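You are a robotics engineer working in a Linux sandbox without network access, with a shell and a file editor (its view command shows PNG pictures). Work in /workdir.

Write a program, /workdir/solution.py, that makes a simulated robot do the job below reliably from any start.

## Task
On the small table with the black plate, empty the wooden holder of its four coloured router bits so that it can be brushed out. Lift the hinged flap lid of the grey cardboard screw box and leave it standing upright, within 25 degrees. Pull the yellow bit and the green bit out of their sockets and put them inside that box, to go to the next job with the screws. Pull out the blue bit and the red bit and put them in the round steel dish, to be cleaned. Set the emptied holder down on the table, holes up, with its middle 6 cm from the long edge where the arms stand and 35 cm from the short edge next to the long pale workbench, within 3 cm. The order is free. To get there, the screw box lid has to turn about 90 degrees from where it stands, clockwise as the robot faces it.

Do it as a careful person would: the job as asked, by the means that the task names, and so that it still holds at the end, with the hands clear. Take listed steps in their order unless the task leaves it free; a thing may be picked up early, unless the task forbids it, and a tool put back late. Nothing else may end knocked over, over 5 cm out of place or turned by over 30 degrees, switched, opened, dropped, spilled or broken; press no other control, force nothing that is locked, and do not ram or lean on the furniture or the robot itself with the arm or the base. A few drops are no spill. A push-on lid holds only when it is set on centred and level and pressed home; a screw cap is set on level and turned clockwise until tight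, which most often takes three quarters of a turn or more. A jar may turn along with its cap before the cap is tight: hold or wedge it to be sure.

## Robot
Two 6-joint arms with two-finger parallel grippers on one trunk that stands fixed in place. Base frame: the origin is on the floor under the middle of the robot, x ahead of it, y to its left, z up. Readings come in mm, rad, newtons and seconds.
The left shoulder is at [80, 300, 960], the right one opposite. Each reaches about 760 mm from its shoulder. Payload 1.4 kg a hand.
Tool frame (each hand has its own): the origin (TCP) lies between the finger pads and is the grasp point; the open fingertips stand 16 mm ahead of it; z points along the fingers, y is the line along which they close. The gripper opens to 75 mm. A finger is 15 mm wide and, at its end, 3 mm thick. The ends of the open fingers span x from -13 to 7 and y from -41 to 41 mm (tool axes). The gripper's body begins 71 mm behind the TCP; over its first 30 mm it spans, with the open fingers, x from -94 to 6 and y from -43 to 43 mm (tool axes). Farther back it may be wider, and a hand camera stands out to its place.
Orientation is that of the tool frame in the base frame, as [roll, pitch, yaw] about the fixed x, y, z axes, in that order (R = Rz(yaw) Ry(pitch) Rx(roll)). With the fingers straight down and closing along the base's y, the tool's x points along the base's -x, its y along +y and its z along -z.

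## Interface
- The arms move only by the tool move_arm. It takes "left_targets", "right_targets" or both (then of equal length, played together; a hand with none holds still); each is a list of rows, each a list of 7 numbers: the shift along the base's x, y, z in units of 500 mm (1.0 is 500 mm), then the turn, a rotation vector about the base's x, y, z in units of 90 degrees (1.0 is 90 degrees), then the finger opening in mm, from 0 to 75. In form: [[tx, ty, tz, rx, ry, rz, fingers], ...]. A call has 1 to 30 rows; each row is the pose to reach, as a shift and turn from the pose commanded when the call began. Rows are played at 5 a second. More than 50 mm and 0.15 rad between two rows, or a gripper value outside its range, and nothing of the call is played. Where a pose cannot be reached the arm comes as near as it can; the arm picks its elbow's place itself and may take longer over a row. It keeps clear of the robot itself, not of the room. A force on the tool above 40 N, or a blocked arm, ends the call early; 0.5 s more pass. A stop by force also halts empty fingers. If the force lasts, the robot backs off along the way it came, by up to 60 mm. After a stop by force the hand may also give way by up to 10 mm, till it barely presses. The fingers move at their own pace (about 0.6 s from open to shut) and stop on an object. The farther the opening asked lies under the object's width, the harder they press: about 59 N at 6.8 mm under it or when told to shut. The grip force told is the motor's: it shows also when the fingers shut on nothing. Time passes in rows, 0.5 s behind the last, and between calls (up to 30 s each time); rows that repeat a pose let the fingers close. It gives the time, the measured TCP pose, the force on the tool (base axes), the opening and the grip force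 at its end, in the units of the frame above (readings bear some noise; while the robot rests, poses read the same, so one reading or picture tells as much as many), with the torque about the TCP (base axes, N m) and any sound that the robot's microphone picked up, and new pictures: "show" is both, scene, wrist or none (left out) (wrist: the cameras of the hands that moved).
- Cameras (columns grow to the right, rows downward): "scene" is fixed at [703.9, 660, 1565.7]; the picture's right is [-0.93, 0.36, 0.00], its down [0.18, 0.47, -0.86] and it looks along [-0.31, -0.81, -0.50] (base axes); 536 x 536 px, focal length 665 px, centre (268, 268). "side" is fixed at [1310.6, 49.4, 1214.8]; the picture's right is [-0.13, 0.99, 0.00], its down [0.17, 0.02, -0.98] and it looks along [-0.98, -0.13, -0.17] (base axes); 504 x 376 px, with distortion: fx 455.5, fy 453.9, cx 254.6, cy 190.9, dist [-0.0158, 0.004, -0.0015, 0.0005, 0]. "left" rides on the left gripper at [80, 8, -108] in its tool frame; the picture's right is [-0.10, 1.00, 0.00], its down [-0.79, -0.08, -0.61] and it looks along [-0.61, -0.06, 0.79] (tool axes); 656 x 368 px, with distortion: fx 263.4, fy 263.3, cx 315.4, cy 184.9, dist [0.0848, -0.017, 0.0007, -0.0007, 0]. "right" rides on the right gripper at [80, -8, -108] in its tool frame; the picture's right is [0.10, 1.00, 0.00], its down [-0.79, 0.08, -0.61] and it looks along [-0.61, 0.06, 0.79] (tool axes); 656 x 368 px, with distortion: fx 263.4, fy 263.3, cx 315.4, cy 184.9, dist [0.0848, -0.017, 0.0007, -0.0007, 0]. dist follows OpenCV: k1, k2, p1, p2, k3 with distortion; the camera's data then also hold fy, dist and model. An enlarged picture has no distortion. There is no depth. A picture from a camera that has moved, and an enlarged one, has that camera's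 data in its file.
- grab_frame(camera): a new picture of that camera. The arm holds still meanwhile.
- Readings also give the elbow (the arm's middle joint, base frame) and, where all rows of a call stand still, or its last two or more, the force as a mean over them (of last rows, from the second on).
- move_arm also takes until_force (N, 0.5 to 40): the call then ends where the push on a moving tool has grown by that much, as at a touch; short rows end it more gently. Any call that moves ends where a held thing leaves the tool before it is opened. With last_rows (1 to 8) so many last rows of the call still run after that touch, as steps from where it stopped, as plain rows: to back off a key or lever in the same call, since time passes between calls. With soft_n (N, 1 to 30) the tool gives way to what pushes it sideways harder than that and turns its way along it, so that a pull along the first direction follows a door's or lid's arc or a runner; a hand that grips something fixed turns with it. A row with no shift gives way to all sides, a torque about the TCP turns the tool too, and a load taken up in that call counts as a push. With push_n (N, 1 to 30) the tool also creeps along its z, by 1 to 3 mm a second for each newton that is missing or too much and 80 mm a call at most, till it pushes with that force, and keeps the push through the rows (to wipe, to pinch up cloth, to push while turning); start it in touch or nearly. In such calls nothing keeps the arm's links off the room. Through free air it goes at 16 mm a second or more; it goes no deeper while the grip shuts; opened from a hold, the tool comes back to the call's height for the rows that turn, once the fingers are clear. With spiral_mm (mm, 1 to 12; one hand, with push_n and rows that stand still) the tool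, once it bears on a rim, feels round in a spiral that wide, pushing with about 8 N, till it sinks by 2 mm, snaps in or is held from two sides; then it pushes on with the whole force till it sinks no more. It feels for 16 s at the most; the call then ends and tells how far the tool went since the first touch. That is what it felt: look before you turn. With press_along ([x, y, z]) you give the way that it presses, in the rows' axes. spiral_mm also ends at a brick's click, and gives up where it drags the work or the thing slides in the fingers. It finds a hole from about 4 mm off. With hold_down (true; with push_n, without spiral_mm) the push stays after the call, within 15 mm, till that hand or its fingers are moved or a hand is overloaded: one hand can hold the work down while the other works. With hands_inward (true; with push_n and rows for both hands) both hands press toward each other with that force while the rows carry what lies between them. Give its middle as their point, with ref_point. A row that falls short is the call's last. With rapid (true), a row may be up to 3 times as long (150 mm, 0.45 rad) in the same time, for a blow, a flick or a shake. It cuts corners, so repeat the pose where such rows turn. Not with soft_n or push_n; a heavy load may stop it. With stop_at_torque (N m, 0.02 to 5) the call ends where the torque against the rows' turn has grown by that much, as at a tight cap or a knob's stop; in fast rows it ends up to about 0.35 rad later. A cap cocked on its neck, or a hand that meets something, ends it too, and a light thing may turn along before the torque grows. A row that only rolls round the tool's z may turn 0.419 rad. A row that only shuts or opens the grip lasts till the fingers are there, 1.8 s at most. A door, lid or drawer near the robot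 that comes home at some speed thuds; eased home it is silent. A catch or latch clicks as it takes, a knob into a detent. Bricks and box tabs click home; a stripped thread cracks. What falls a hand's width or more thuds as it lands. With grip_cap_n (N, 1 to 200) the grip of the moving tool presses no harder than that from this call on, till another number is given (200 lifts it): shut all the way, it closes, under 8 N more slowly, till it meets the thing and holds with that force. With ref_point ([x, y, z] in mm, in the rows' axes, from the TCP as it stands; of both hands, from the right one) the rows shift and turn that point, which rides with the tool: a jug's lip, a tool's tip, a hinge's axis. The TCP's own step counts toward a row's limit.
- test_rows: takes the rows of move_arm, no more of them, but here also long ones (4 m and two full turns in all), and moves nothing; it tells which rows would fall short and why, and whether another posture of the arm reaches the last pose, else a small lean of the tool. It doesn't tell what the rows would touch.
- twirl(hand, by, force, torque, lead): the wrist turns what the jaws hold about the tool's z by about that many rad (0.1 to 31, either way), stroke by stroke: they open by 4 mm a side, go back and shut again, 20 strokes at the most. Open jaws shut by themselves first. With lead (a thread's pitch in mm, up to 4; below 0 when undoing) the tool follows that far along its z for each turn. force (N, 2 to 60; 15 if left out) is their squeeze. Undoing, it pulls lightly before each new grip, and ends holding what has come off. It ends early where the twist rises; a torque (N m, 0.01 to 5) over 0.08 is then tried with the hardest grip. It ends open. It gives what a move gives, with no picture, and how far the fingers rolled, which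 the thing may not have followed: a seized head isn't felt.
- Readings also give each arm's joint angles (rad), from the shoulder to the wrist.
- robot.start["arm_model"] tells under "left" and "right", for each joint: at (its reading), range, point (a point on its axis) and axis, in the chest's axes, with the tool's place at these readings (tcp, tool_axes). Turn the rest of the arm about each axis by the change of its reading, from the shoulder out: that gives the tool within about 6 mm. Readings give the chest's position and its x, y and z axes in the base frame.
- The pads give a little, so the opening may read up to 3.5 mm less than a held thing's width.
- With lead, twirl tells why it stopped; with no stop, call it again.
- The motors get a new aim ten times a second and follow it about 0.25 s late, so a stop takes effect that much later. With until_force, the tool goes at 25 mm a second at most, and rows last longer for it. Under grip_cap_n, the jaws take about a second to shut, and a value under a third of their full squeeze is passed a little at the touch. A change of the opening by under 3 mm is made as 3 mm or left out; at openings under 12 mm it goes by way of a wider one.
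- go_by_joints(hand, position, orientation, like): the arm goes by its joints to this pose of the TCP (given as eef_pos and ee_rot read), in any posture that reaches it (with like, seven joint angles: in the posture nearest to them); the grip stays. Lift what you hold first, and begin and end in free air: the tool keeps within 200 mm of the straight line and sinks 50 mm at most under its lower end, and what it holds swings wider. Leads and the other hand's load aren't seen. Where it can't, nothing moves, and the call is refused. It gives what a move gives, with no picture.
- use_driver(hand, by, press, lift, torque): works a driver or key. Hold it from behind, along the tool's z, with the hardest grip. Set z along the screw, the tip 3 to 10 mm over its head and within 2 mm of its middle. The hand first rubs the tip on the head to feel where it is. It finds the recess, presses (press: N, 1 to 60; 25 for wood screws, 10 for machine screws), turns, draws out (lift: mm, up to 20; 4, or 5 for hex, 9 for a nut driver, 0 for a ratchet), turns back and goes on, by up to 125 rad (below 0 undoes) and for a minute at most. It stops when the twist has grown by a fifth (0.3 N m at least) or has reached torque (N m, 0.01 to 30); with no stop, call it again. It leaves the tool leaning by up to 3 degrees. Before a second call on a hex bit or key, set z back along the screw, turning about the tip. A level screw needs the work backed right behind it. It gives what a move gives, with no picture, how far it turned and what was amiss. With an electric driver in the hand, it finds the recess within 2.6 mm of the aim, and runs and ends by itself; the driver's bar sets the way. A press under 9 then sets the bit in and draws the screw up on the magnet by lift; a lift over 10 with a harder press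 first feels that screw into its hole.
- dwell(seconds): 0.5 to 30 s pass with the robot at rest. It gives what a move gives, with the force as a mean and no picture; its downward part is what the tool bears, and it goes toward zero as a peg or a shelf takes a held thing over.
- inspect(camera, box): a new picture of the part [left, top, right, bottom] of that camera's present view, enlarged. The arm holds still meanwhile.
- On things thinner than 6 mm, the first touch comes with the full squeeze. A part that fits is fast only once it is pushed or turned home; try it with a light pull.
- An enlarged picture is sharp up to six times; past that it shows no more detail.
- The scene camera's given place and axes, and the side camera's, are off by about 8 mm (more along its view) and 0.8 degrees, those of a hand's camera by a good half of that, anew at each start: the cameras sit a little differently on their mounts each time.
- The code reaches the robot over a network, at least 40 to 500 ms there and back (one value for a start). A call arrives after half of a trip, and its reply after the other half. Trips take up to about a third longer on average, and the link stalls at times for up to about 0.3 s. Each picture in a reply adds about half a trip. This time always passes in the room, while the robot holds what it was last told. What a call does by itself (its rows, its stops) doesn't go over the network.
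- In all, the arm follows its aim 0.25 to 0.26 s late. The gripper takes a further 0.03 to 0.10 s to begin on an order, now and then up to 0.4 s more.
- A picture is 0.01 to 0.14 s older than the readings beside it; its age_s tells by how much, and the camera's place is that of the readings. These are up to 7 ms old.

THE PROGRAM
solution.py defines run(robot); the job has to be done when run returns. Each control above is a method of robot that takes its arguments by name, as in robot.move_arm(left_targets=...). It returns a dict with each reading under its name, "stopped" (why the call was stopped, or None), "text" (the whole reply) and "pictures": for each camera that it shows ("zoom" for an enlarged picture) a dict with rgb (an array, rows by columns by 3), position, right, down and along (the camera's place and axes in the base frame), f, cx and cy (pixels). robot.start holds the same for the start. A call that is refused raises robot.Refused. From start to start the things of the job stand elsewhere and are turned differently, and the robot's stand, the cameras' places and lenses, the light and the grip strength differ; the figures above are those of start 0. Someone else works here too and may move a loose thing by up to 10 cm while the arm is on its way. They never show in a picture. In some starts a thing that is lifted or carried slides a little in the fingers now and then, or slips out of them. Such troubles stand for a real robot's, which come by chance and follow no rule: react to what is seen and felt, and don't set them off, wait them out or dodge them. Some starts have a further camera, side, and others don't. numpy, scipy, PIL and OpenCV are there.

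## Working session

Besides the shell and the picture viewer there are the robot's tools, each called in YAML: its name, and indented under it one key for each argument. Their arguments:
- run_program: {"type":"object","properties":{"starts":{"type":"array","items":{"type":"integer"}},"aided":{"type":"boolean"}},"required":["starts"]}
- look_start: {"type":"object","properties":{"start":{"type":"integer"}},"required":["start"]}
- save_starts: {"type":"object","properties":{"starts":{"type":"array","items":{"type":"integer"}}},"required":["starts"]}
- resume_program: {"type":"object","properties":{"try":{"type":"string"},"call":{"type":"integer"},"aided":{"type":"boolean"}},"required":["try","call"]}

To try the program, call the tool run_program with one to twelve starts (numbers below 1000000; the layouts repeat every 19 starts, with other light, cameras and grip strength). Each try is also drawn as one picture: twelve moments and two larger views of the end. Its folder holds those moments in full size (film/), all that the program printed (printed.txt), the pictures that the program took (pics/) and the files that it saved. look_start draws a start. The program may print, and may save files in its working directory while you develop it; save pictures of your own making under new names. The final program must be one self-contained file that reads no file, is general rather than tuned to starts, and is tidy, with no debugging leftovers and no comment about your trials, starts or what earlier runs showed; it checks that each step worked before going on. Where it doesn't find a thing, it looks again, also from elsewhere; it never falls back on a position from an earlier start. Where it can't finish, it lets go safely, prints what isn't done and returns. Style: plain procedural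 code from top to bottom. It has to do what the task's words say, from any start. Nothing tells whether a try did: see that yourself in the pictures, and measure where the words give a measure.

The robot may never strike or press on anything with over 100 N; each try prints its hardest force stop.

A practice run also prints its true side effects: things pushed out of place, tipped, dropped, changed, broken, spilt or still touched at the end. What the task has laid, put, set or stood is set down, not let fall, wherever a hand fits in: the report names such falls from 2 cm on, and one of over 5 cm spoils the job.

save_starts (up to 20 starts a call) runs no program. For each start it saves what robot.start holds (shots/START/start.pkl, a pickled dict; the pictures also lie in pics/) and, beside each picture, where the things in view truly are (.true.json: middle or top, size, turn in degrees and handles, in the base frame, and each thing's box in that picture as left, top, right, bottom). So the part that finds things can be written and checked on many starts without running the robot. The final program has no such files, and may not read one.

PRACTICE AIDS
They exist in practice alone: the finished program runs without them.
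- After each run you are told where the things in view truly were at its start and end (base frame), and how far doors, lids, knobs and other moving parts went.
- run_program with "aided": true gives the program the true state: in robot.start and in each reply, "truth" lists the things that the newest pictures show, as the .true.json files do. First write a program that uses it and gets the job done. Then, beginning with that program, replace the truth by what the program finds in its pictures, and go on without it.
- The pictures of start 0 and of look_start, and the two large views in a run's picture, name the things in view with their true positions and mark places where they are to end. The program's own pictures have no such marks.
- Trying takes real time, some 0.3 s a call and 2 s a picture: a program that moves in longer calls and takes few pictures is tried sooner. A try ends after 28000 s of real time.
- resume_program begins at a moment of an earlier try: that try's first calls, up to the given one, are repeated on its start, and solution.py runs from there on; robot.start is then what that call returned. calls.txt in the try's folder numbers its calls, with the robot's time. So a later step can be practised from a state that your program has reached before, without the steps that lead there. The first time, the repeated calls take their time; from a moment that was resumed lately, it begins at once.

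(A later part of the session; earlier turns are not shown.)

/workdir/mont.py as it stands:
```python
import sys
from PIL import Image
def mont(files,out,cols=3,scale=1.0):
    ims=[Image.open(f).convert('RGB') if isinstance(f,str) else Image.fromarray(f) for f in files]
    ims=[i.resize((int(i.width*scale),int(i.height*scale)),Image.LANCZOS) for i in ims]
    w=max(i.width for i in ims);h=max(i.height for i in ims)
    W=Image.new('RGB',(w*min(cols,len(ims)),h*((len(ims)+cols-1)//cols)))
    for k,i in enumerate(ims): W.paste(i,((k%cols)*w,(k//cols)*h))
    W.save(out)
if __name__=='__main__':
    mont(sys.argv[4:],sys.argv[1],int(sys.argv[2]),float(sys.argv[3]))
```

View /workdir/pics/a.png

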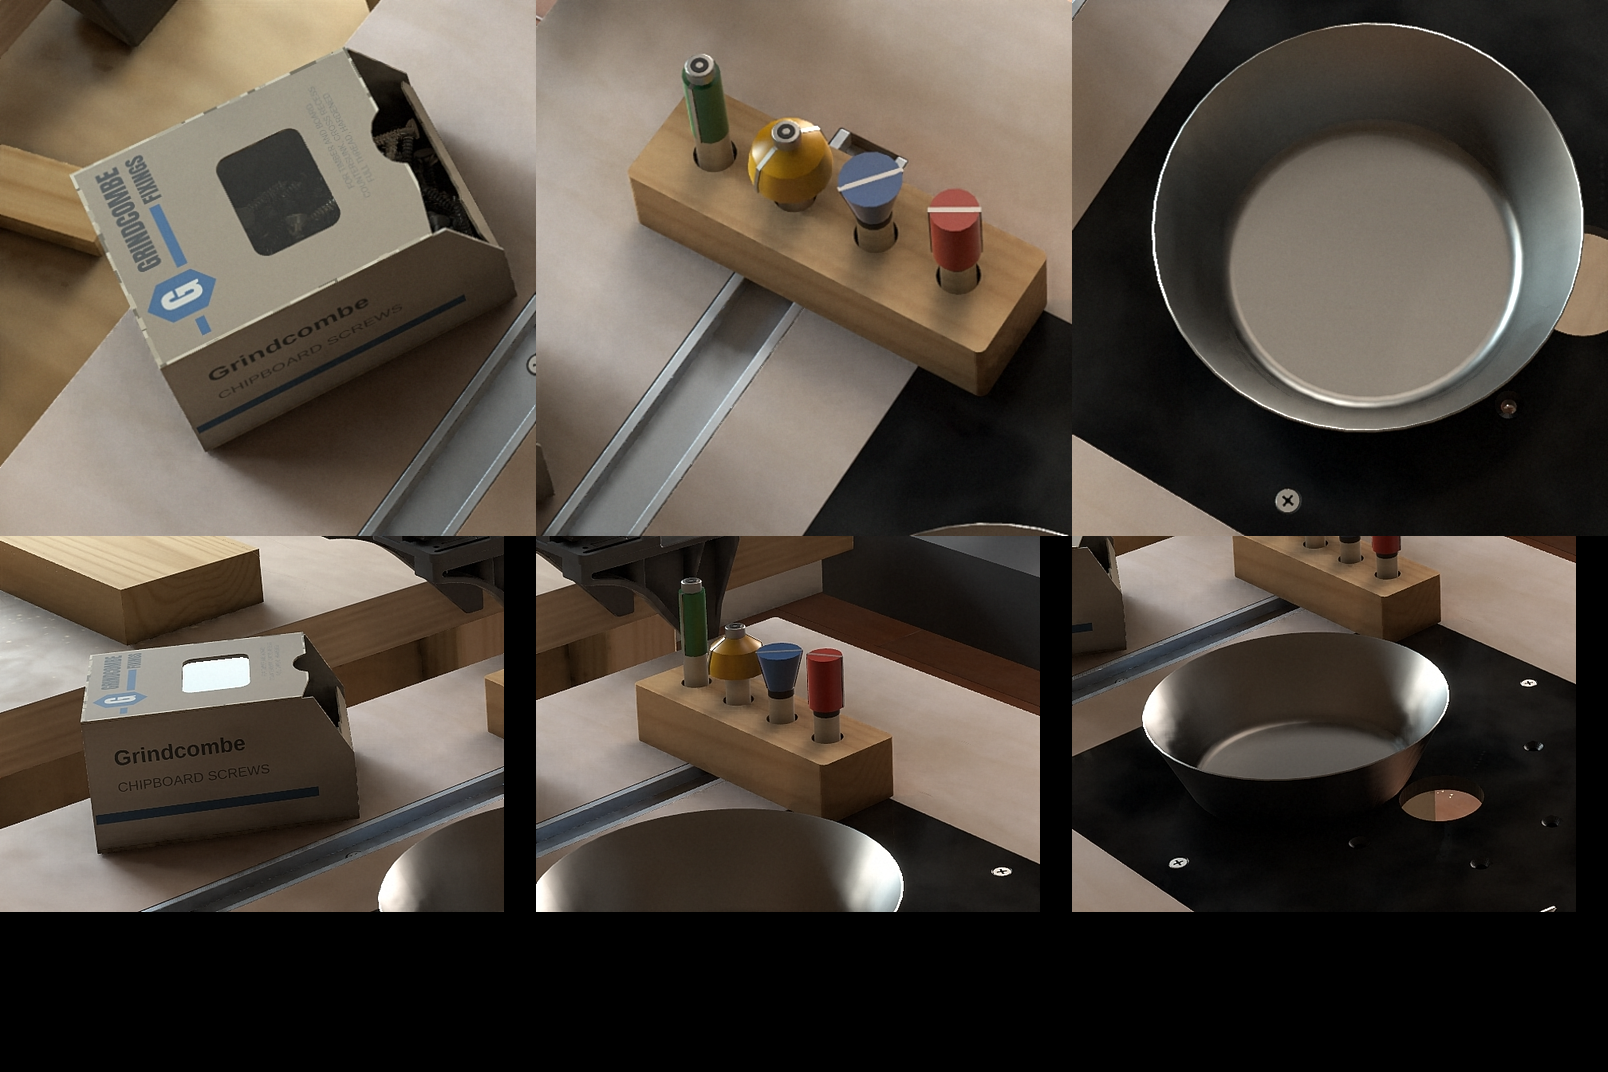

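View /workdir/pics/b.png

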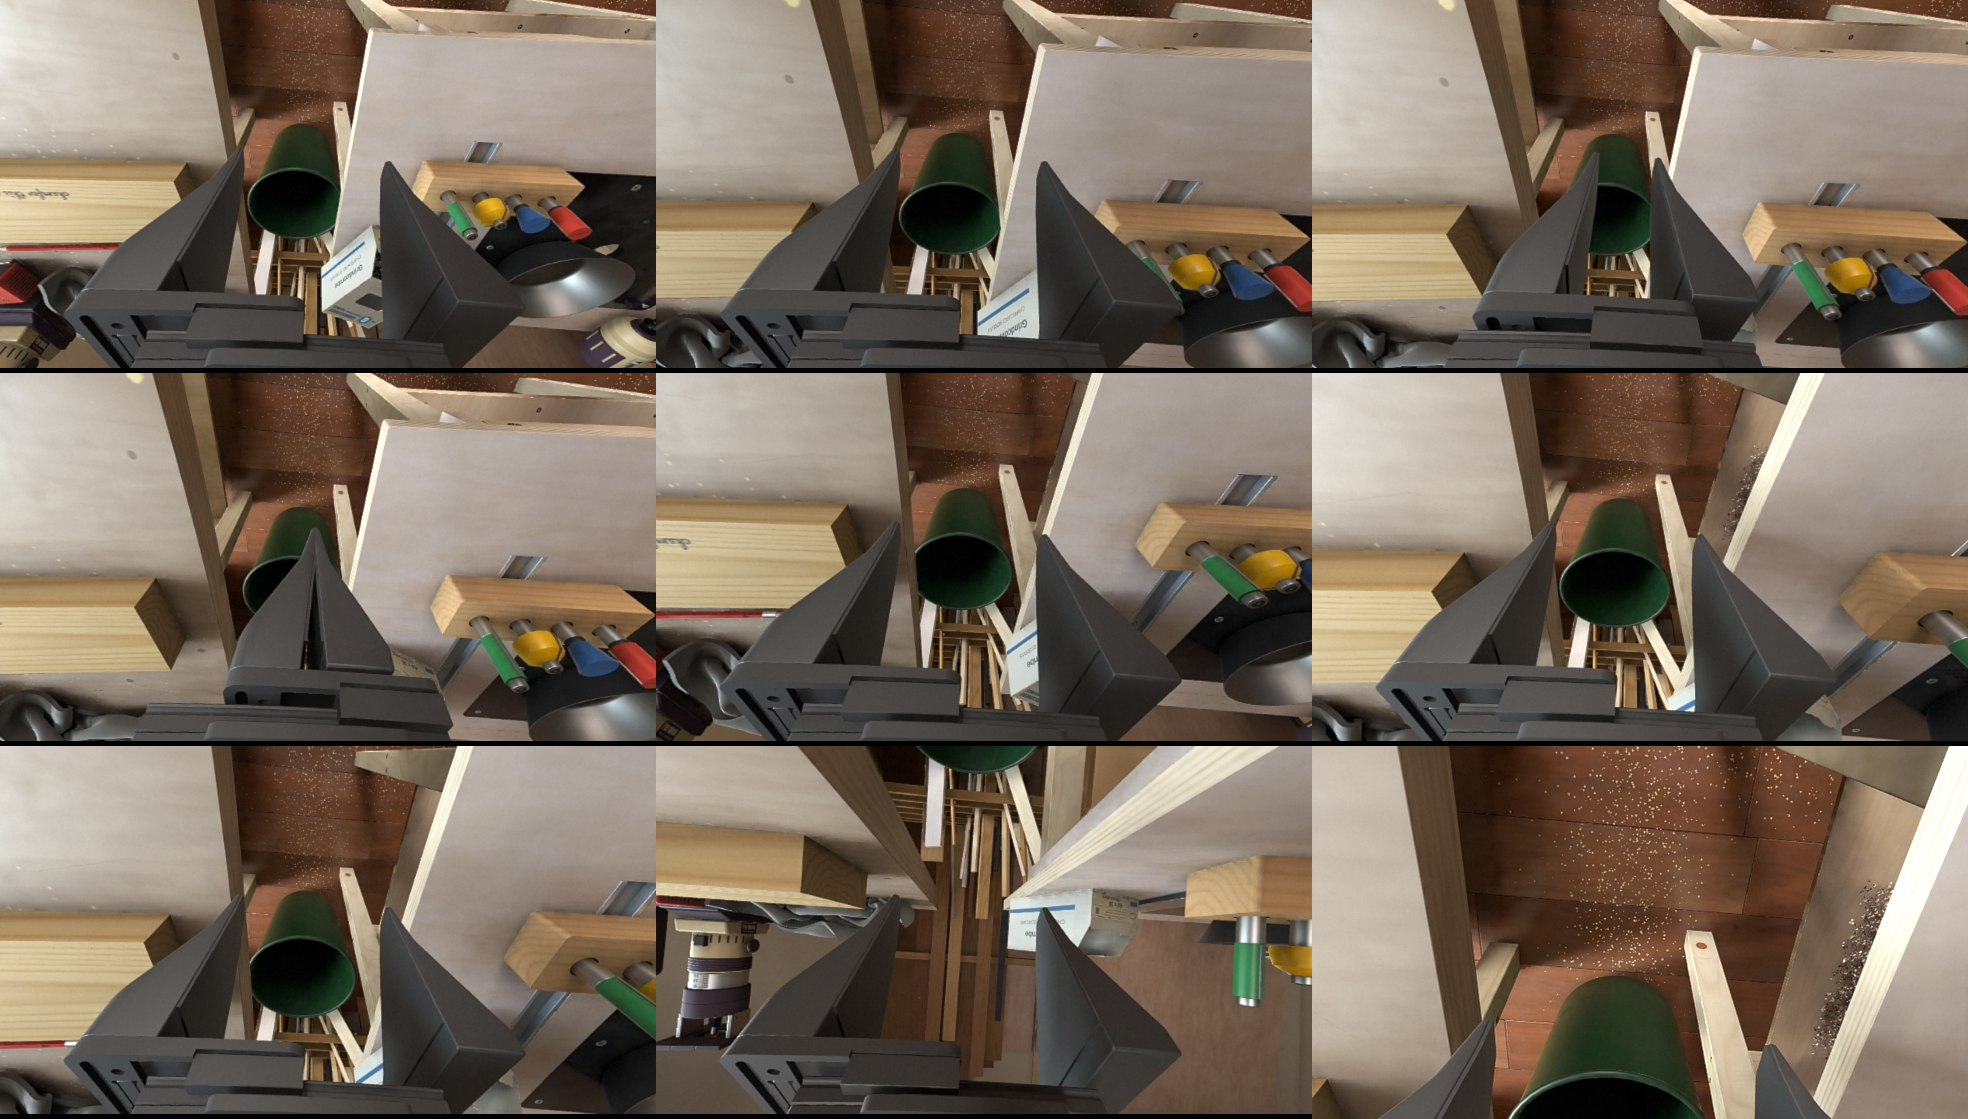

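```bash
cd /workdir; cat > kin0.py <<'E'
import pickle,numpy as np
from scipy.spatial.transform import Rotation as Rot
np.set_printoptions(precision=3,suppress=True,linewidth=160)
for s in (0,2,9):
  st=pickle.load(open(f'shots/{s}/start.pkl','rb'))
  for h in ('right','left'):
    m=st['arm_model'][h]
    P=np.array(m['point']);A=np.array(m['axis']);q=np.array(m['at']);tcp=np.array(m['tcp']);R=np.array(m['tool_axes']).T
    q0=np.array([0,0,0,np.pi/2,np.pi/2,np.pi/2,0])
    for i in range(7):
        if i==2: continue
        a=A[i]/np.linalg.norm(A[i]); r=Rot.from_rotvec(a*(q0[i]-q[i])).as_matrix()
        P[i+1:]=(P[i+1:]-P[i])@r.T+P[i];A[i+1:]=A[i+1:]@r.T;tcp=r@(tcp-P[i])+P[i];R=r@R
    print(s,h);print(np.c_[P,A]);print(tcp);print(R)
E
python3 kin0.py | head -60
```

```text
0 right
[[  60.    -300.     -40.9      0.       0.       1.   ]
 [  80.    -299.977    0.      -0.       1.       0.   ]
 [  80.    -299.977    0.       0.       0.       0.   ]
 [  80.025 -300.023  263.963   -0.       1.       0.   ]
 [ 324.979 -299.915  324.029   -0.       1.       0.   ]
 [ 364.501 -299.969  249.972   -1.      -0.       0.   ]
 [ 324.973 -300.008  214.727   -0.       0.      -1.   ]]
[ 280.927 -300.005   83.708]
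[[-1. -0. -0.]
 [-0.  1.  0.]
 [ 0.  0. -1.]]
0 left
[[ 60.    300.    -40.9     0.      0.     -1.   ]
 [ 80.    300.009   0.      0.      1.      0.   ]
 [ 80.    300.009   0.      0.      0.      0.   ]
 [ 79.954 299.947 263.98    0.      1.     -0.   ]
 [324.999 299.988 323.994   0.      1.     -0.   ]
 [364.488 300.007 250.073   1.     -0.      0.   ]
 [324.988 300.046 214.693   0.      0.      1.   ]]
[280.954 299.96   83.735]
[[-1.  0. -0.]
 [-0.  1. -0.]
 [ 0. -0. -1.]]
2 right
[[  60.    -300.     -40.9      0.       0.       1.   ]
 [  80.001 -299.926    0.      -0.       1.       0.   ]
 [  80.001 -299.926    0.       0.       0.       0.   ]
 [  79.972 -299.971  263.991   -0.       1.       0.   ]
 [ 325.059 -299.994  323.984   -0.       1.       0.   ]
 [ 364.535 -299.944  250.055   -1.      -0.      -0.   ]
 [ 325.028 -300.021  214.78     0.      -0.      -1.   ]]
[ 281.063 -299.99    83.726]
[[-1. -0.  0.]
 [ 0.  1. -0.]
 [-0. -0. -1.]]
2 left
[[ 60.    300.    -40.9     0.      0.     -1.   ]
 [ 80.    300.009   0.     -0.      1.      0.   ]
 [ 80.    300.009   0.      0.      0.      0.   ]
 [ 80.006 299.945 264.025  -0.      1.      0.   ]
 [324.997 299.985 323.968  -0.      1.      0.   ]
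 [364.495 300.005 250.013   1.      0.      0.   ]
 [325.047 300.056 214.667  -0.      0.      1.   ]]
[281.068 300.026  83.724]
[[-1. -0.  0.]
 [-0.  1. -0.]
 [-0. -0. -1.]]
9 right
[[  60.    -300.     -40.9      0.       0.       1.   ]
 [  80.    -299.994    0.       0.       1.       0.   ]
 [  80.    -299.994    0.       0.       0.       0.   ]
 [  80.062 -299.967  263.978    0.       1.      -0.   ]
 [ 325.002 -299.964  323.97     0.       1.      -0.   ]
 [ 364.502 -300.052  249.955   -1.       0.       0.   ]
 [ 325.012 -299.995  214.667   -0.       0.      -1.   ]]
[ 281.006 -300.006   83.701]
[[-1.  0. -0.]
 [ 0.  1.  0.]
 [ 0.  0. -1.]]
```

```bash
cd /workdir; cat > kin.py <<'E'
import numpy as np
from scipy.spatial.transform import Rotation as Rot
LO=np.array([-2.583,-1.536,0.035,-1.536,0.035,-2.059]);HI=np.array([3.019,2.059,3.054,1.536,3.107,2.059])
def ik(p,R,side=-1):
    """side -1 right, +1 left; returns q (..,6), margin"""
    p=np.asarray(p,float);X,Y,Z=R[...,0],R[...,1],R[...,2]
    W=p-44*X-166.3*Z
    dx,dy=W[...,0]-60,W[...,1]-300*side
    a=np.arctan2(dy,dx);r=np.hypot(dx,dy)
    e=np.stack([np.cos(a),np.sin(a),0*a],-1);n=np.stack([-np.sin(a),np.cos(a),0*a],-1)
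    ze,zn,zz=(Z*e).sum(-1),(Z*n).sum(-1),Z[...,2]
    th=np.arctan2(ze,-zz)   # outward pitch
    q6=np.pi/2-np.arcsin(np.clip(zn,-1,1))
    u=np.cos(th)[...,None]*e+np.sin(th)[...,None]*np.array([0,0,1.])
    x0=-u;y0=np.cross(Z,x0)
    q7=np.arctan2((X*y0).sum(-1),(X*x0).sum(-1))
    wr=r-74*np.sin(th)-20;wz=W[...,2]+74*np.cos(th)-960
    D=np.hypot(wr,wz);L1=264;L2=np.hypot(245,60)
    c=(D*D-L1*L1-L2*L2)/(2*L1*L2)
    b=np.arccos(np.clip(c,-1,1))
    q4=b+np.arctan2(60,245)
    q2=np.arctan2(wr,wz)-np.arctan2(L2*np.sin(b),L1+L2*np.cos(b))
    q5=np.pi-th-q2-q4
    q=np.stack([-side*a,q2,q4,q5,np.pi/2+side*(q6-np.pi/2),-side*q7],-1)
    m=np.minimum(q-LO,HI-q).min(-1)
    m=np.minimum(m,(L1+L2-D)/100)
    return q,m
def tool(az,pitch=0,side=0,roll=0):
    D=Rot.from_euler('xyz',[np.pi,0,np.pi])
    return (Rot.from_euler('z',az)*Rot.from_euler('y',-pitch)*Rot.from_euler('x',side)*D*Rot.from_euler('z',roll)).as_matrix()
if __name__=='__main__':
    np.set_printoptions(precision=3,suppress=True,linewidth=200)
    print(ik([458.7, -325.3, 928.0],Rot.from_euler('xyz',[-3.133, 0.892, -3.134]).as_matrix()),[-0.082, -0.023, 0.0, 2.288, -0.012, 1.51, -0.056])
    print(ik([305.4, 302.5, 886.3],Rot.from_euler('xyz',[3.135, 0.002, 3.141]).as_matrix(),1),[-0.005, 0.136, 0.0, 2.061, 0.942, 1.578, -0.003])
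    for name,sd,roll in (('roll0',0,0),('roll90',0,np.pi/2),('side45 roll0',0.78,0),('side45 roll90',0.78,np.pi/2),('side45 roll-90',0.78,-np.pi/2)):
      print(name,' r:',np.arange(350,751,50))
      for pd in (-15,0,15,30,45,60):
        R=tool(0,np.radians(pd),sd,roll);row=[]
        for r in range(350,751,50):
            zs=np.arange(880,1400,5.);P=np.c_[60+r+0*zs,-300+0*zs,zs]
            q,m=ik(P,np.broadcast_to(R,(len(zs),3,3)));ok=zs[m>0.03]
            row.append('%4d-%4d'%(ok.min(),ok.max()) if len(ok) else '    -    ')
        print('%4d'%pd,' '.join(row))
E
python3 kin.py
```

```text
(array([-0.083, -0.024,  2.289, -0.014,  1.633, -0.057]), np.float64(0.7648883833571971)) [-0.082, -0.023, 0.0, 2.288, -0.012, 1.51, -0.056]
(array([-0.005,  0.134,  2.063,  0.943,  1.564, -0.005]), np.float64(0.5933652110694845)) [-0.005, 0.136, 0.0, 2.061, 0.942, 1.578, -0.003]
roll0  r: [350 400 450 500 550 600 650 700 750]
 -15  880- 905     -         -         -         -         -         -         -         -    
   0  880- 995  880- 960  880- 900     -         -         -         -         -         -    
  15  880-1070  880-1050  880-1010  880- 940     -         -         -         -         -    
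  30  880-1150  880-1130  880-1105  880-1050  880- 980     -         -         -         -    
  45  880-1225  880-1210  880-1180  880-1140  880-1090  880-1020  880- 905     -         -    
  60  880-1290  880-1275  880-1250  880-1220  880-1180  880-1130  880-1055  880- 940     -    
roll90  r: [350 400 450 500 550 600 650 700 750]
 -15  880- 925  880- 885     -         -         -         -         -         -         -    
   0  880-1010  880- 990  880- 950  880- 885     -         -         -         -         -    
  15  880-1090  880-1080  880-1055  880-1015  880- 930     -         -         -         -    
  30  880-1175  880-1165  880-1145  880-1115  880-1055  880- 975     -         -         -    
  45  880-1255  880-1250  880-1230  880-1195  880-1150  880-1095  880-1010     -         -    
  60  880-1335  880-1320  880-1300  880-1270  880-1235  880-1190  880-1125  880-1035     -    
side45 roll0  r: [350 400 450 500 550 600 650 700 750]
 -15     -         -         -         -         -         -         -         -         -    
   0  880- 955  880- 915     -         -         -         -         -         -         -    
  15  880-1025  880-1005  880- 965     -         -         -         -         -         -    
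  30  880-1095  880-1085  880-1060  880-1005  880- 880     -         -         -         -    
  45  880-1170  880-1165  880-1145  880-1095  880-1025  880- 905     -         -         -    
  60  880-1250  880-1245  880-1215  880-1175  880-1125  880-1050  880- 920     -         -    
side45 roll90  r: [350 400 450 500 550 600 650 700 750]
 -15  880- 905     -         -         -         -         -         -         -         -    
   0  880- 975  880- 955  880- 905     -         -         -         -         -         -    
  15  880-1045  880-1035  880-1010  880- 955     -         -         -         -         -    
  30  880-1110  880-1115  880-1095  880-1060  880- 960     -         -         -         -    
  45  880-1185  880-1195  880-1180  880-1140  880-1070  880- 945     -         -         -    
  60  880-1270  880-1275  880-1250  880-1210  880-1155  880-1070     -         -         -    
side45 roll-90  r: [350 400 450 500 550 600 650 700 750]
 -15  880- 885     -         -         -         -         -         -         -         -    
   0  880- 965  880- 945  880- 905     -         -         -         -         -         -    
  15  880-1040  880-1035  880-1015  880- 975  880- 885     -         -         -         -    
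  30  880-1115  880-1120  880-1110  880-1085  880-1025  880- 925     -         -         -    
  45  880-1195  880-1205  880-1200  880-1175  880-1125  880-1060  880- 960     -         -    
  60  880-1290  880-1295  880-1280  880-1250  880-1215  880-1160  880-1090  880- 970     -    
```

```bash
cd /workdir; cat > kin.py <<'E'
import numpy as np
from scipy.spatial.transform import Rotation as Rot
LO=np.array([-2.583,-1.536,0.035,-1.536,0.035,-2.059]);HI=np.array([3.019,2.059,3.054,1.536,3.107,2.059])
SIDE={'right':-1,'left':1}
def ik(p,R,side=-1):
    p=np.asarray(p,float);X,Z=R[...,0],R[...,2]
    W=p-44*X-166.3*Z
    dx,dy=W[...,0]-60,W[...,1]-300*side
    a=np.arctan2(dy,dx);r=np.hypot(dx,dy)
    e=np.stack([np.cos(a),np.sin(a),0*a],-1);n=np.stack([-np.sin(a),np.cos(a),0*a],-1)
    ze,zn,zz=(Z*e).sum(-1),(Z*n).sum(-1),Z[...,2]
    th=np.arctan2(ze,-zz)
    sw=np.arcsin(np.clip(zn,-1,1))
    x0=-np.cos(th)[...,None]*e-np.sin(th)[...,None]*np.array([0,0,1.]);y0=np.cross(Z,x0)
    q7=np.arctan2((X*y0).sum(-1),(X*x0).sum(-1))
    wr=r-74*np.sin(th)-20;wz=W[...,2]+74*np.cos(th)-960
    D=np.hypot(wr,wz);L1=264;L2=np.hypot(245,60)
    b=np.arccos(np.clip((D*D-L1*L1-L2*L2)/(2*L1*L2),-1,1))
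    q4=b+np.arctan2(60,245)
    q2=np.arctan2(wr,wz)-np.arctan2(L2*np.sin(b),L1+L2*np.cos(b))
    q=np.stack([-side*a,q2,q4,np.pi-th-q2-q4,np.pi/2+side*sw,-side*q7],-1)
    return q,np.minimum(np.minimum(q-LO,HI-q).min(-1),(L1+L2-D)/100)
def fk(q,side=-1):
    q=np.asarray(q,float)
    a=-side*q[...,0];e=np.stack([np.cos(a),np.sin(a),0*a],-1);n=np.stack([-np.sin(a),np.cos(a),0*a],-1);up=np.array([0,0,1.])
    d=lambda t:np.sin(t)[...,None]*e+np.cos(t)[...,None]*up
    t1=q[...,1];t2=t1+q[...,2];t3=t2+q[...,3]
    W=np.array([60,300*side,960])+20*e+264*d(t1)+245*d(t2)+60*d(t2-np.pi/2)+74*d(t3)
    sw=(side*(q[...,4]-np.pi/2))[...,None];ro=(-side*q[...,5])[...,None]
    Z=np.cos(sw)*d(t3)+np.sin(sw)*n;x0=d(t3+np.pi/2);y0=np.cross(Z,x0)
    X=np.cos(ro)*x0+np.sin(ro)*y0
    return W+44*X+166.3*Z,np.stack([X,np.cross(Z,X),Z],-1)
def tool(az,pitch=0,side=0,roll=0):
    D=Rot.from_euler('xyz',[np.pi,0,np.pi])
    return (Rot.from_euler('z',az)*Rot.from_euler('y',-pitch)*Rot.from_euler('x',side)*D*Rot.from_euler('z',roll)).as_matrix()
E
cat > devlib.py <<'E'
import pickle
np.set_printoptions(precision=2,suppress=True,linewidth=200)
def proj(p, X):
    d = np.asarray(X,float)-p['position']
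    z = d@p['along']
    return np.stack([p['cx']+p['f']*(d@p['right'])/z, p['cy']+p['f']*(d@p['down'])/z],-1), z
class Arm:
    def __init__(s,robot,hand='right'):
        s.robot=robot;s.hand=hand;s.side=SIDE[hand];s.o=robot.start;s.g=75;s.log=[]
    def pose(s):
        return np.array(s.o[s.hand+'_eef_pos']),Rot.from_euler('xyz',s.o[s.hand+'_ee_rot']).as_matrix()
    def play(s,poses,g=None,hold=0,**kw):
        if g is not None: s.g=g
        poses=list(poses)+[poses[-1]]*hold
        while poses:
            part,poses=poses[:30],poses[30:]
            p0,R0=s.pose()
            rows=[list((p-p0)/500)+list(Rot.from_matrix(R@R0.T).as_rotvec()/(np.pi/2))+[s.g] for p,R in part]
            s.o=s.robot.move_arm(**{s.hand+'_targets':rows},**kw)
            extra=[l for l in s.o['text'].split('\n') if not l.startswith(('left_','right_','chest','t:','right joints','left joints'))]
            if extra or s.o['stopped']: print('  !',s.o['stopped'],extra)
        s.log.append(s.o)
        return s.o
    def line(s,p,R=None,step=35,**kw):
        p0,R0=s.pose();p=np.array(p,float);R=R0 if R is None else R
        w=Rot.from_matrix(R@R0.T).as_rotvec()
        n=int(max(np.linalg.norm(p-p0)/step,np.linalg.norm(w)/0.12*35/step))+1
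        return s.play([(p0+(p-p0)*k/n,Rot.from_rotvec(w*k/n).as_matrix()@R0) for k in range(1,n+1)],**kw)
    def joint(s,p,R,**kw):
        q0=ik(*s.pose(),s.side)[0];q1,m=ik(np.array(p,float),R,s.side)
        assert m>0,(q1,m)
        n=2
        while True:
            P,Rs=fk(q0+np.linspace(0,1,n+1)[:,None]*(q1-q0),s.side)
            if np.linalg.norm(np.diff(P,axis=0),axis=1).max()<40 and Rot.from_matrix(Rs[1:]@Rs[:-1].transpose(0,2,1)).magnitude().max()<0.135: break
            n+=1
        return s.play(list(zip(P[1:],Rs[1:])),**kw)
    def err(s,p,R):
        p0,R0=s.pose()
        return 'dp %s dr %s F %s gap %s gf %s'%(p0-p,np.degrees(Rot.from_matrix(R0@R.T).as_rotvec()),s.o[s.hand+'_contact_force'],s.o[s.hand+'_finger_gap'],s.o[s.hand+'_gripper_force'])
def zoom(robot,cam,X,rad):
    p=robot.start['pictures'][cam];uv,z=proj(p,X);r=rad*p['f']/z;H,W=p['rgb'].shape[:2];rx=r*W/H
    uv=np.clip(uv,[rx,r],[W-rx,H-r])
    return robot.inspect(camera=cam,box=[int(uv[0]-rx),int(uv[1]-r),int(uv[0]+rx),int(uv[1]+r)])
def truth(o): return {t['name']:t for t in o['truth']}
E
cat > exp1.py <<'E'
def run(robot):
    A=Arm(robot);out=[]
    cam=robot.start['pictures']['side']['position']
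    A.line(A.pose()[0]+[0,0,100])
    P=np.array([520,-230,1120.])
    v=P-cam;v/=np.linalg.norm(v)
    Z=np.cross(v,[0,0,1.]);Z/=np.linalg.norm(Z);Z*=np.sign(Z[0]);U=np.cross(Z,v);U*=np.sign(U[2]);Z=0.8*Z-0.6*U
    for X in (np.cross(v,Z),-np.cross(v,Z),v,-v):
        R=np.c_[X,np.cross(Z,X),Z];q,m=ik(P,R);print(q,m)
        if m<0.02: continue
        A.joint(P,R,g=75,hold=2);print(A.err(P,R))
        A.line(P,R,hold=2,show='wrist');print(A.err(P,R))
        out.append(A.o)
        out.append(zoom(robot,'side',P-90*Z-10*X,150));out.append(zoom(robot,'side',P-40*Z-30*X,75))
        A.line(P,R,hold=4,g=0,show='wrist');print(A.err(P,R));out.append(A.o)
        out.append(zoom(robot,'side',P-40*Z-30*X,75))
    pickle.dump(out,open('out.pkl','wb'))
E
cat kin.py devlib.py exp1.py > solution.py
python3 -c "
from kin import *
for q,s,p in (([-0.082, -0.023, 2.288, -0.012, 1.51, -0.056],-1,([458.7, -325.3, 928.0],[-3.133, 0.892, -3.134])),([-0.005, 0.136, 2.061, 0.942, 1.578, -0.003],1,([305.4, 302.5, 886.3],[3.135, 0.002, 3.141]))):
    P,R=fk(q,s);print(P,Rot.from_matrix(R).as_euler('xyz'),p,ik(P,R,s))
"
```

```text
[ 458.59376587 -325.08632593  927.78985395] [-3.13333828  0.89006492 -3.13470741] ([458.7, -325.3, 928.0], [-3.133, 0.892, -3.134]) (array([-0.082, -0.023,  2.288, -0.012,  1.51 , -0.056]), np.float64(0.766))
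[306.08469675 302.56040723 886.18190109] [ 3.13438124e+00  2.57103112e-03 -3.13959259e+00] ([305.4, 302.5, 886.3], [3.135, 0.002, 3.141]) (array([-0.005,  0.136,  2.061,  0.942,  1.578, -0.003]), np.float64(0.5939999999999994))
```

run_program:
  starts: [2]
  aided: true

```text
start 2: the program ran to its end; ended at 16 s after 13 calls; force stops 0; side effects: none; picture: runs/003_start2/film.png
truly, at the start (base frame, mm): screw box lid middle [647.0, -206.0, 945.0], turned to -0.0 degrees (shut 0.0, open 150.0); cove router bit middle [489.0, -121.0, 914.0], turned -50.0 degrees; screw box middle [640.0, -202.0, 912.0], turned -120.0 degrees; flush trim router bit middle [489.0, -153.0, 922.0], turned -30.0 degrees; dovetail router bit middle [489.0, -89.0, 915.0], turned -70.0 degrees; steel parts dish middle [628.0, 36.0, 901.0], turned 2.0 degrees; straight router bit middle [489.0, -57.0, 918.0], turned -90.0 degrees; router bit holder middle [489.0, -105.0, 895.0], turned -90.0 degrees; router table front edge top [400.0, 100.0, 880.0], turned -90.0 degrees; front left corner plate screw middle [488.0, 245.0, 873.0], slid to -0.0 (shut 0.0, open 8.0); thick pine board middle [540.0, -560.0, 897.0], turned -87.0 degrees; front right middle plate screw middle [487.0, 53.0, 873.0], slid to -0.0 (shut 0.0, open 8.0); pencil middle [635.0, -600.0, 884.0], turned -86.0 degrees; cream driver bit middle [707.0, 233.0, 909.0], turned to -0.0 degrees (shut 0.0, open 360.0); back left corner plate screw middle [711.0, 244.0, 876.0], slid to 3.0 (shut 0.0, open 8.0); grey rag middle [767.0, -517.0, 908.0], its own corners [[732.0, -454.0, 885.0], [831.0, -526.0, 887.0], [672.0, -630.0, 915.0], [804.0, -493.0, 944.0]], 20% lying open
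truly, at the end (base frame, mm): screw box lid middle [647.0, -206.0, 945.0], turned to -0.0 degrees (shut 0.0, open 150.0); cove router bit middle [489.0, -121.0, 914.0], turned -50.0 degrees; screw box middle [640.0, -202.0, 912.0], turned -120.0 degrees; flush trim router bit middle [489.0, -153.0, 922.0], turned -30.0 degrees; dovetail router bit middle [489.0, -89.0, 915.0], turned -70.0 degrees; steel parts dish middle [628.0, 36.0, 901.0], turned 2.0 degrees; straight router bit middle [489.0, -57.0, 918.0], turned -90.0 degrees; router bit holder middle [489.0, -105.0, 895.0], turned -90.0 degrees; router table front edge top [400.0, 100.0, 880.0], turned -90.0 degrees; front left corner plate screw middle [488.0, 245.0, 873.0], slid to -0.0 (shut 0.0, open 8.0); front right middle plate screw middle [487.0, 53.0, 873.0], slid to -0.0 (shut 0.0, open 8.0); right side plate screw middle [600.0, -43.0, 873.0], slid to -0.0 (shut 0.0, open 8.0); thick pine board middle [540.0, -560.0, 897.0], turned -87.0 degrees; cream driver bit middle [707.0, 233.0, 909.0], turned to -0.0 degrees (shut 0.0, open 360.0); back left corner plate screw middle [711.0, 244.0, 876.0], slid to 3.0 (shut 0.0, open 8.0); grey rag middle [767.0, -517.0, 908.0], its own corners [[732.0, -454.0, 885.0], [831.0, -526.0, 887.0], [672.0, -630.0, 915.0], [804.0, -493.0, 944.0]], 20% lying open
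truly, parts that move: screw box lid turns from 0 (shut) to 150 (open) degrees: -0 at the start, -0 to -0 on the way, -0 at the end; front left corner plate screw slides from 0 (shut) to 8 (open) mm: -0 at the start, -0 to -0 on the way, -0 at the end; front right middle plate screw slides from 0 (shut) to 8 (open) mm: -0 at the start, -0 to -0 on the way, -0 at the end; cream driver bit turns from 0 (shut) to 360 (open) degrees: -0 at the start, -0 to -0 on the way, -0 at the end; back left corner plate screw slides from 0 (shut) to 8 (open) mm: 3 at the start, 3 to 3 on the way, 3 at the end; right side plate screw slides from 0 (shut) to 8 (open) mm: -0 at the start, -0 to -0 on the way, -0 at the end
[ 0.43  0.12  1.63  0.67  2.24 -2.29] -0.23204100305902875
[0.29 0.24 1.22 0.89 2.14 0.73] 0.6021694196234858
dp [ 1.3 -0.9 -0.2] dr [-0.66  0.33  0.07] F [0.5, -1.2, -1.7] gap 75.0 gf 0.1
dp [ 1.4 -0.2 -0.1] dr [-0.2   0.08 -0.21] F [3.0, 0.5, 0.2] gap 75.0 gf 0.0
dp [0.2 0.5 3.1] dr [ 0.12 -0.62 -0.13] F [4.5, 1.1, 2.7] gap 0.0 gf 39.9
[ 0.42  0.33  1.19  0.89  2.23 -0.73] 0.5714421416349438
dp [-2.5 -0.4  6.5] dr [ 1.24 -0.3  -0.08] F [-0.7, -1.1, -0.2] gap 75.0 gf 0.1
dp [-0.4  0.1  2. ] dr [ 0.51  0.05 -0.05] F [-1.1, 0.0, 1.8] gap 75.0 gf 0.1
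dp [ 1.5  0.4 -4.2] dr [-0.62  0.32  0.22] F [-0.9, -1.4, -0.4] gap 0.0 gf 37.4
[0.28 0.02 1.65 0.68 2.13 2.29] -0.23005154161202057
```

```bash
cd /workdir; ls runs/003_start2 runs/003_start2/pics; python3 mont.py pics/a.png 3 1.3 runs/003_start2/pics/*_zoom.png
```

```text
runs/003_start2:
calls.txt
film
film.png
out.pkl
pics
printed.txt
solution.py

runs/003_start2/pics:
000_left.json
000_left.png
000_right.json
000_right.png
000_scene.json
000_scene.png
000_side.json
000_side.png
003_right.json
003_right.png
005_zoom.json
005_zoom.png
006_zoom.json
006_zoom.png
007_right.json
007_right.png
008_zoom.json
008_zoom.png
011_right.json
011_right.png
012_zoom.json
012_zoom.png
013_zoom.json
013_zoom.png
014_right.json
014_right.png
015_zoom.json
015_zoom.png
```

View /workdir/pics/a.png

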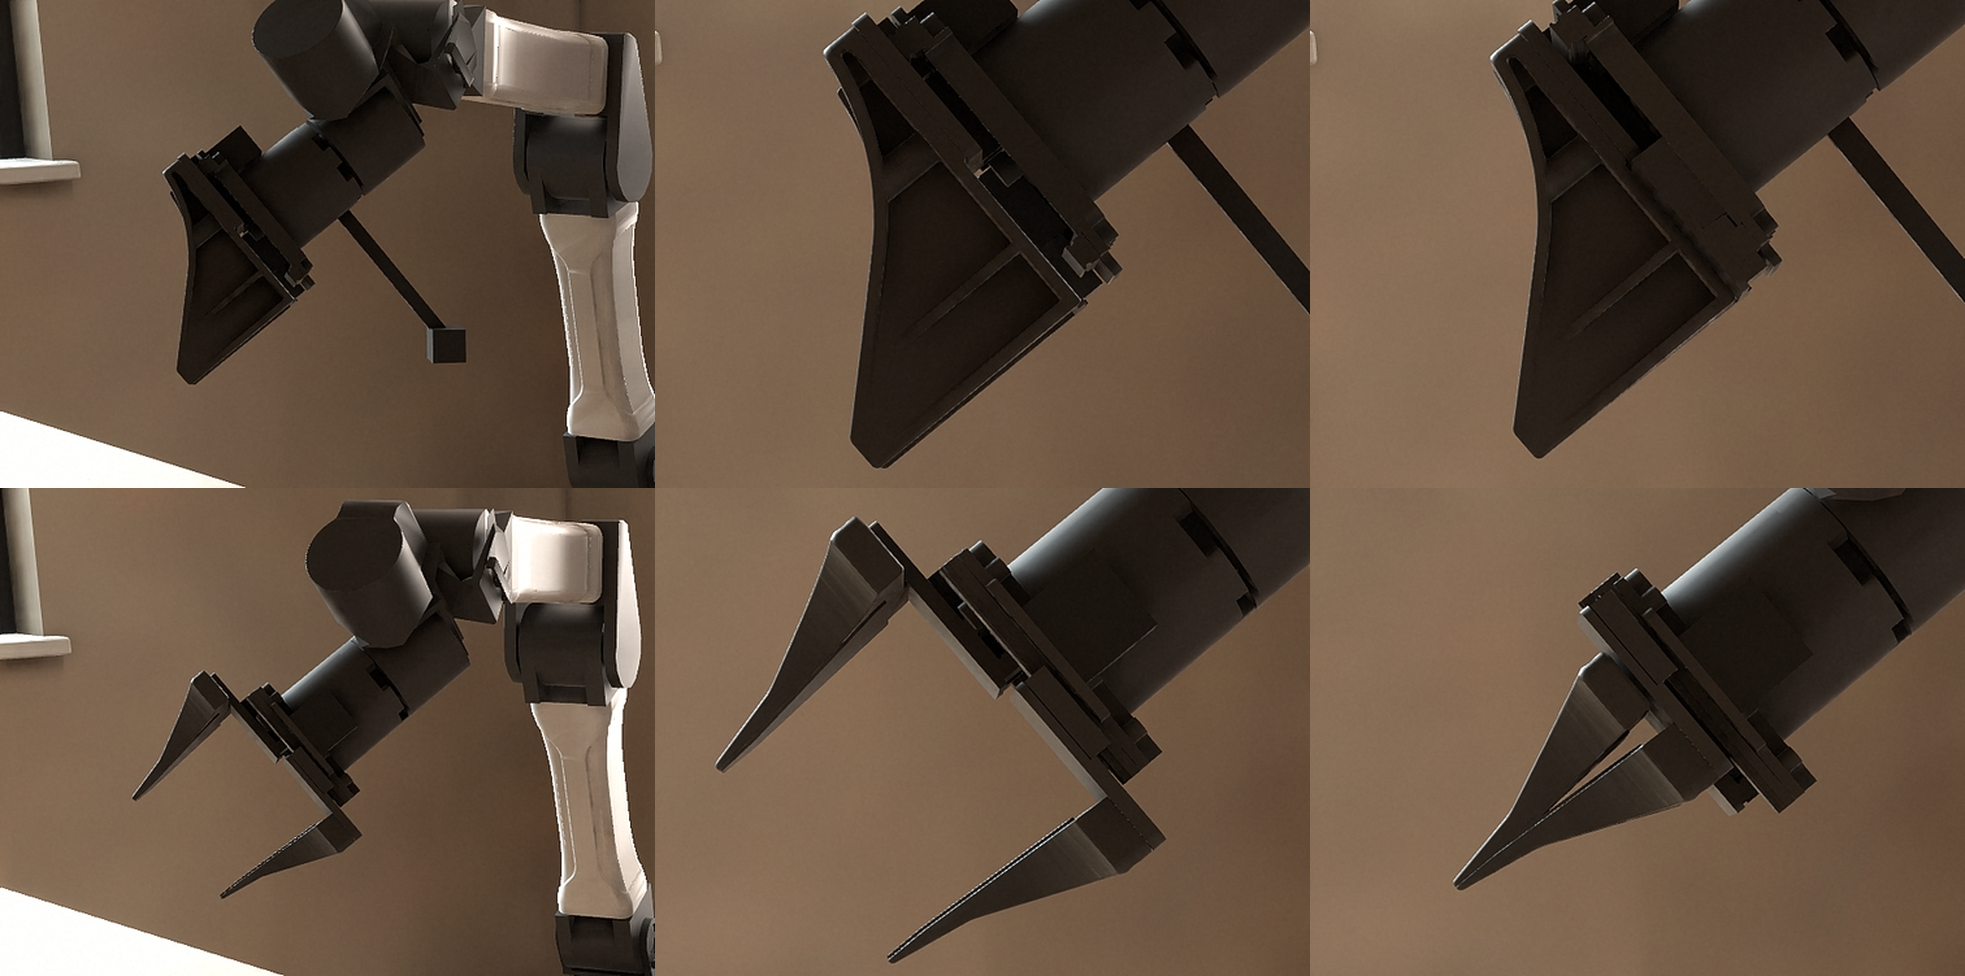

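```bash
cd /workdir; cat > rect.py <<'E'
import pickle,numpy as np,cv2
from scipy.spatial.transform import Rotation as Rot
def proj(p, X):
    d = np.asarray(X,float)-p['position']
    z = d@p['along']
    return np.stack([p['cx']+p['f']*(d@p['right'])/z, p['cy']+p['f']*(d@p['down'])/z],-1), z
out=pickle.load(open('runs/003_start2/out.pkl','rb'))
def rect(o,ax,off,rng,S,sh=(0,0),rot=0):
    P=np.array(o['right_eef_pos']);R=Rot.from_euler('xyz',o['right_ee_rot']).as_matrix()
    a0,a1,z0,z1=rng
    a,z=np.meshgrid(np.arange(a0,a1,1/S),np.arange(z0,z1,1/S))
    c,s=np.cos(rot),np.sin(rot);a,z=c*a-s*z+sh[0],s*a+c*z+sh[1]
    X=P+a[...,None]*R[:,ax]+z[...,None]*R[:,2]+off*R[:,1-ax]
    p=o['pictures']['zoom'];uv,_=proj(p,X)
    im=cv2.remap(p['rgb'],uv[...,0].astype('f4'),uv[...,1].astype('f4'),cv2.INTER_CUBIC)
    im=(255*np.clip(im/140.,0,1)**0.6).astype('u1')
    st=10 if S>4 else 20
    for v in range(a0,a1,st):
        cv2.line(im,(int((v-a0)*S),0),(int((v-a0)*S),9999),(0,255,255) if v else (255,0,0),1);cv2.putText(im,str(v),(int((v-a0)*S)+2,12),0,0.4,(0,0,255))
    for v in range(z0,z1,st):
        cv2.line(im,(0,int((v-z0)*S)),(9999,int((v-z0)*S)),(0,255,255) if v else (255,0,0),1);cv2.putText(im,str(v),(2,int((v-z0)*S)-2),0,0.4,(0,0,255))
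    return im
from mont import mont
mont([rect(out[1],0,0,(-160,120,-280,40),3),rect(out[6],1,-44,(-140,140,-280,40),3)],'pics/a.png',2)
mont([rect(out[4],0,0,(-110,30,-120,40),5.5),rect(out[9],1,-10,(-70,70,-120,40),5.5)],'pics/b.png',2)
E
python3 rect.py
```

```text
Traceback (most recent call last):
  File "/workdir/rect.py", line 24, in <module>
    mont([rect(out[1],0,0,(-160,120,-280,40),3),rect(out[6],1,-44,(-140,140,-280,40),3)],'pics/a.png',2)
          ~~~~^^^^^^^^^^^^^^^^^^^^^^^^^^^^^^^^^
  File "/workdir/rect.py", line 9, in rect
    P=np.array(o['right_eef_pos']);R=Rot.from_euler('xyz',o['right_ee_rot']).as_matrix()
               ~^^^^^^^^^^^^^^^^^
KeyError: 'right_eef_pos'
```

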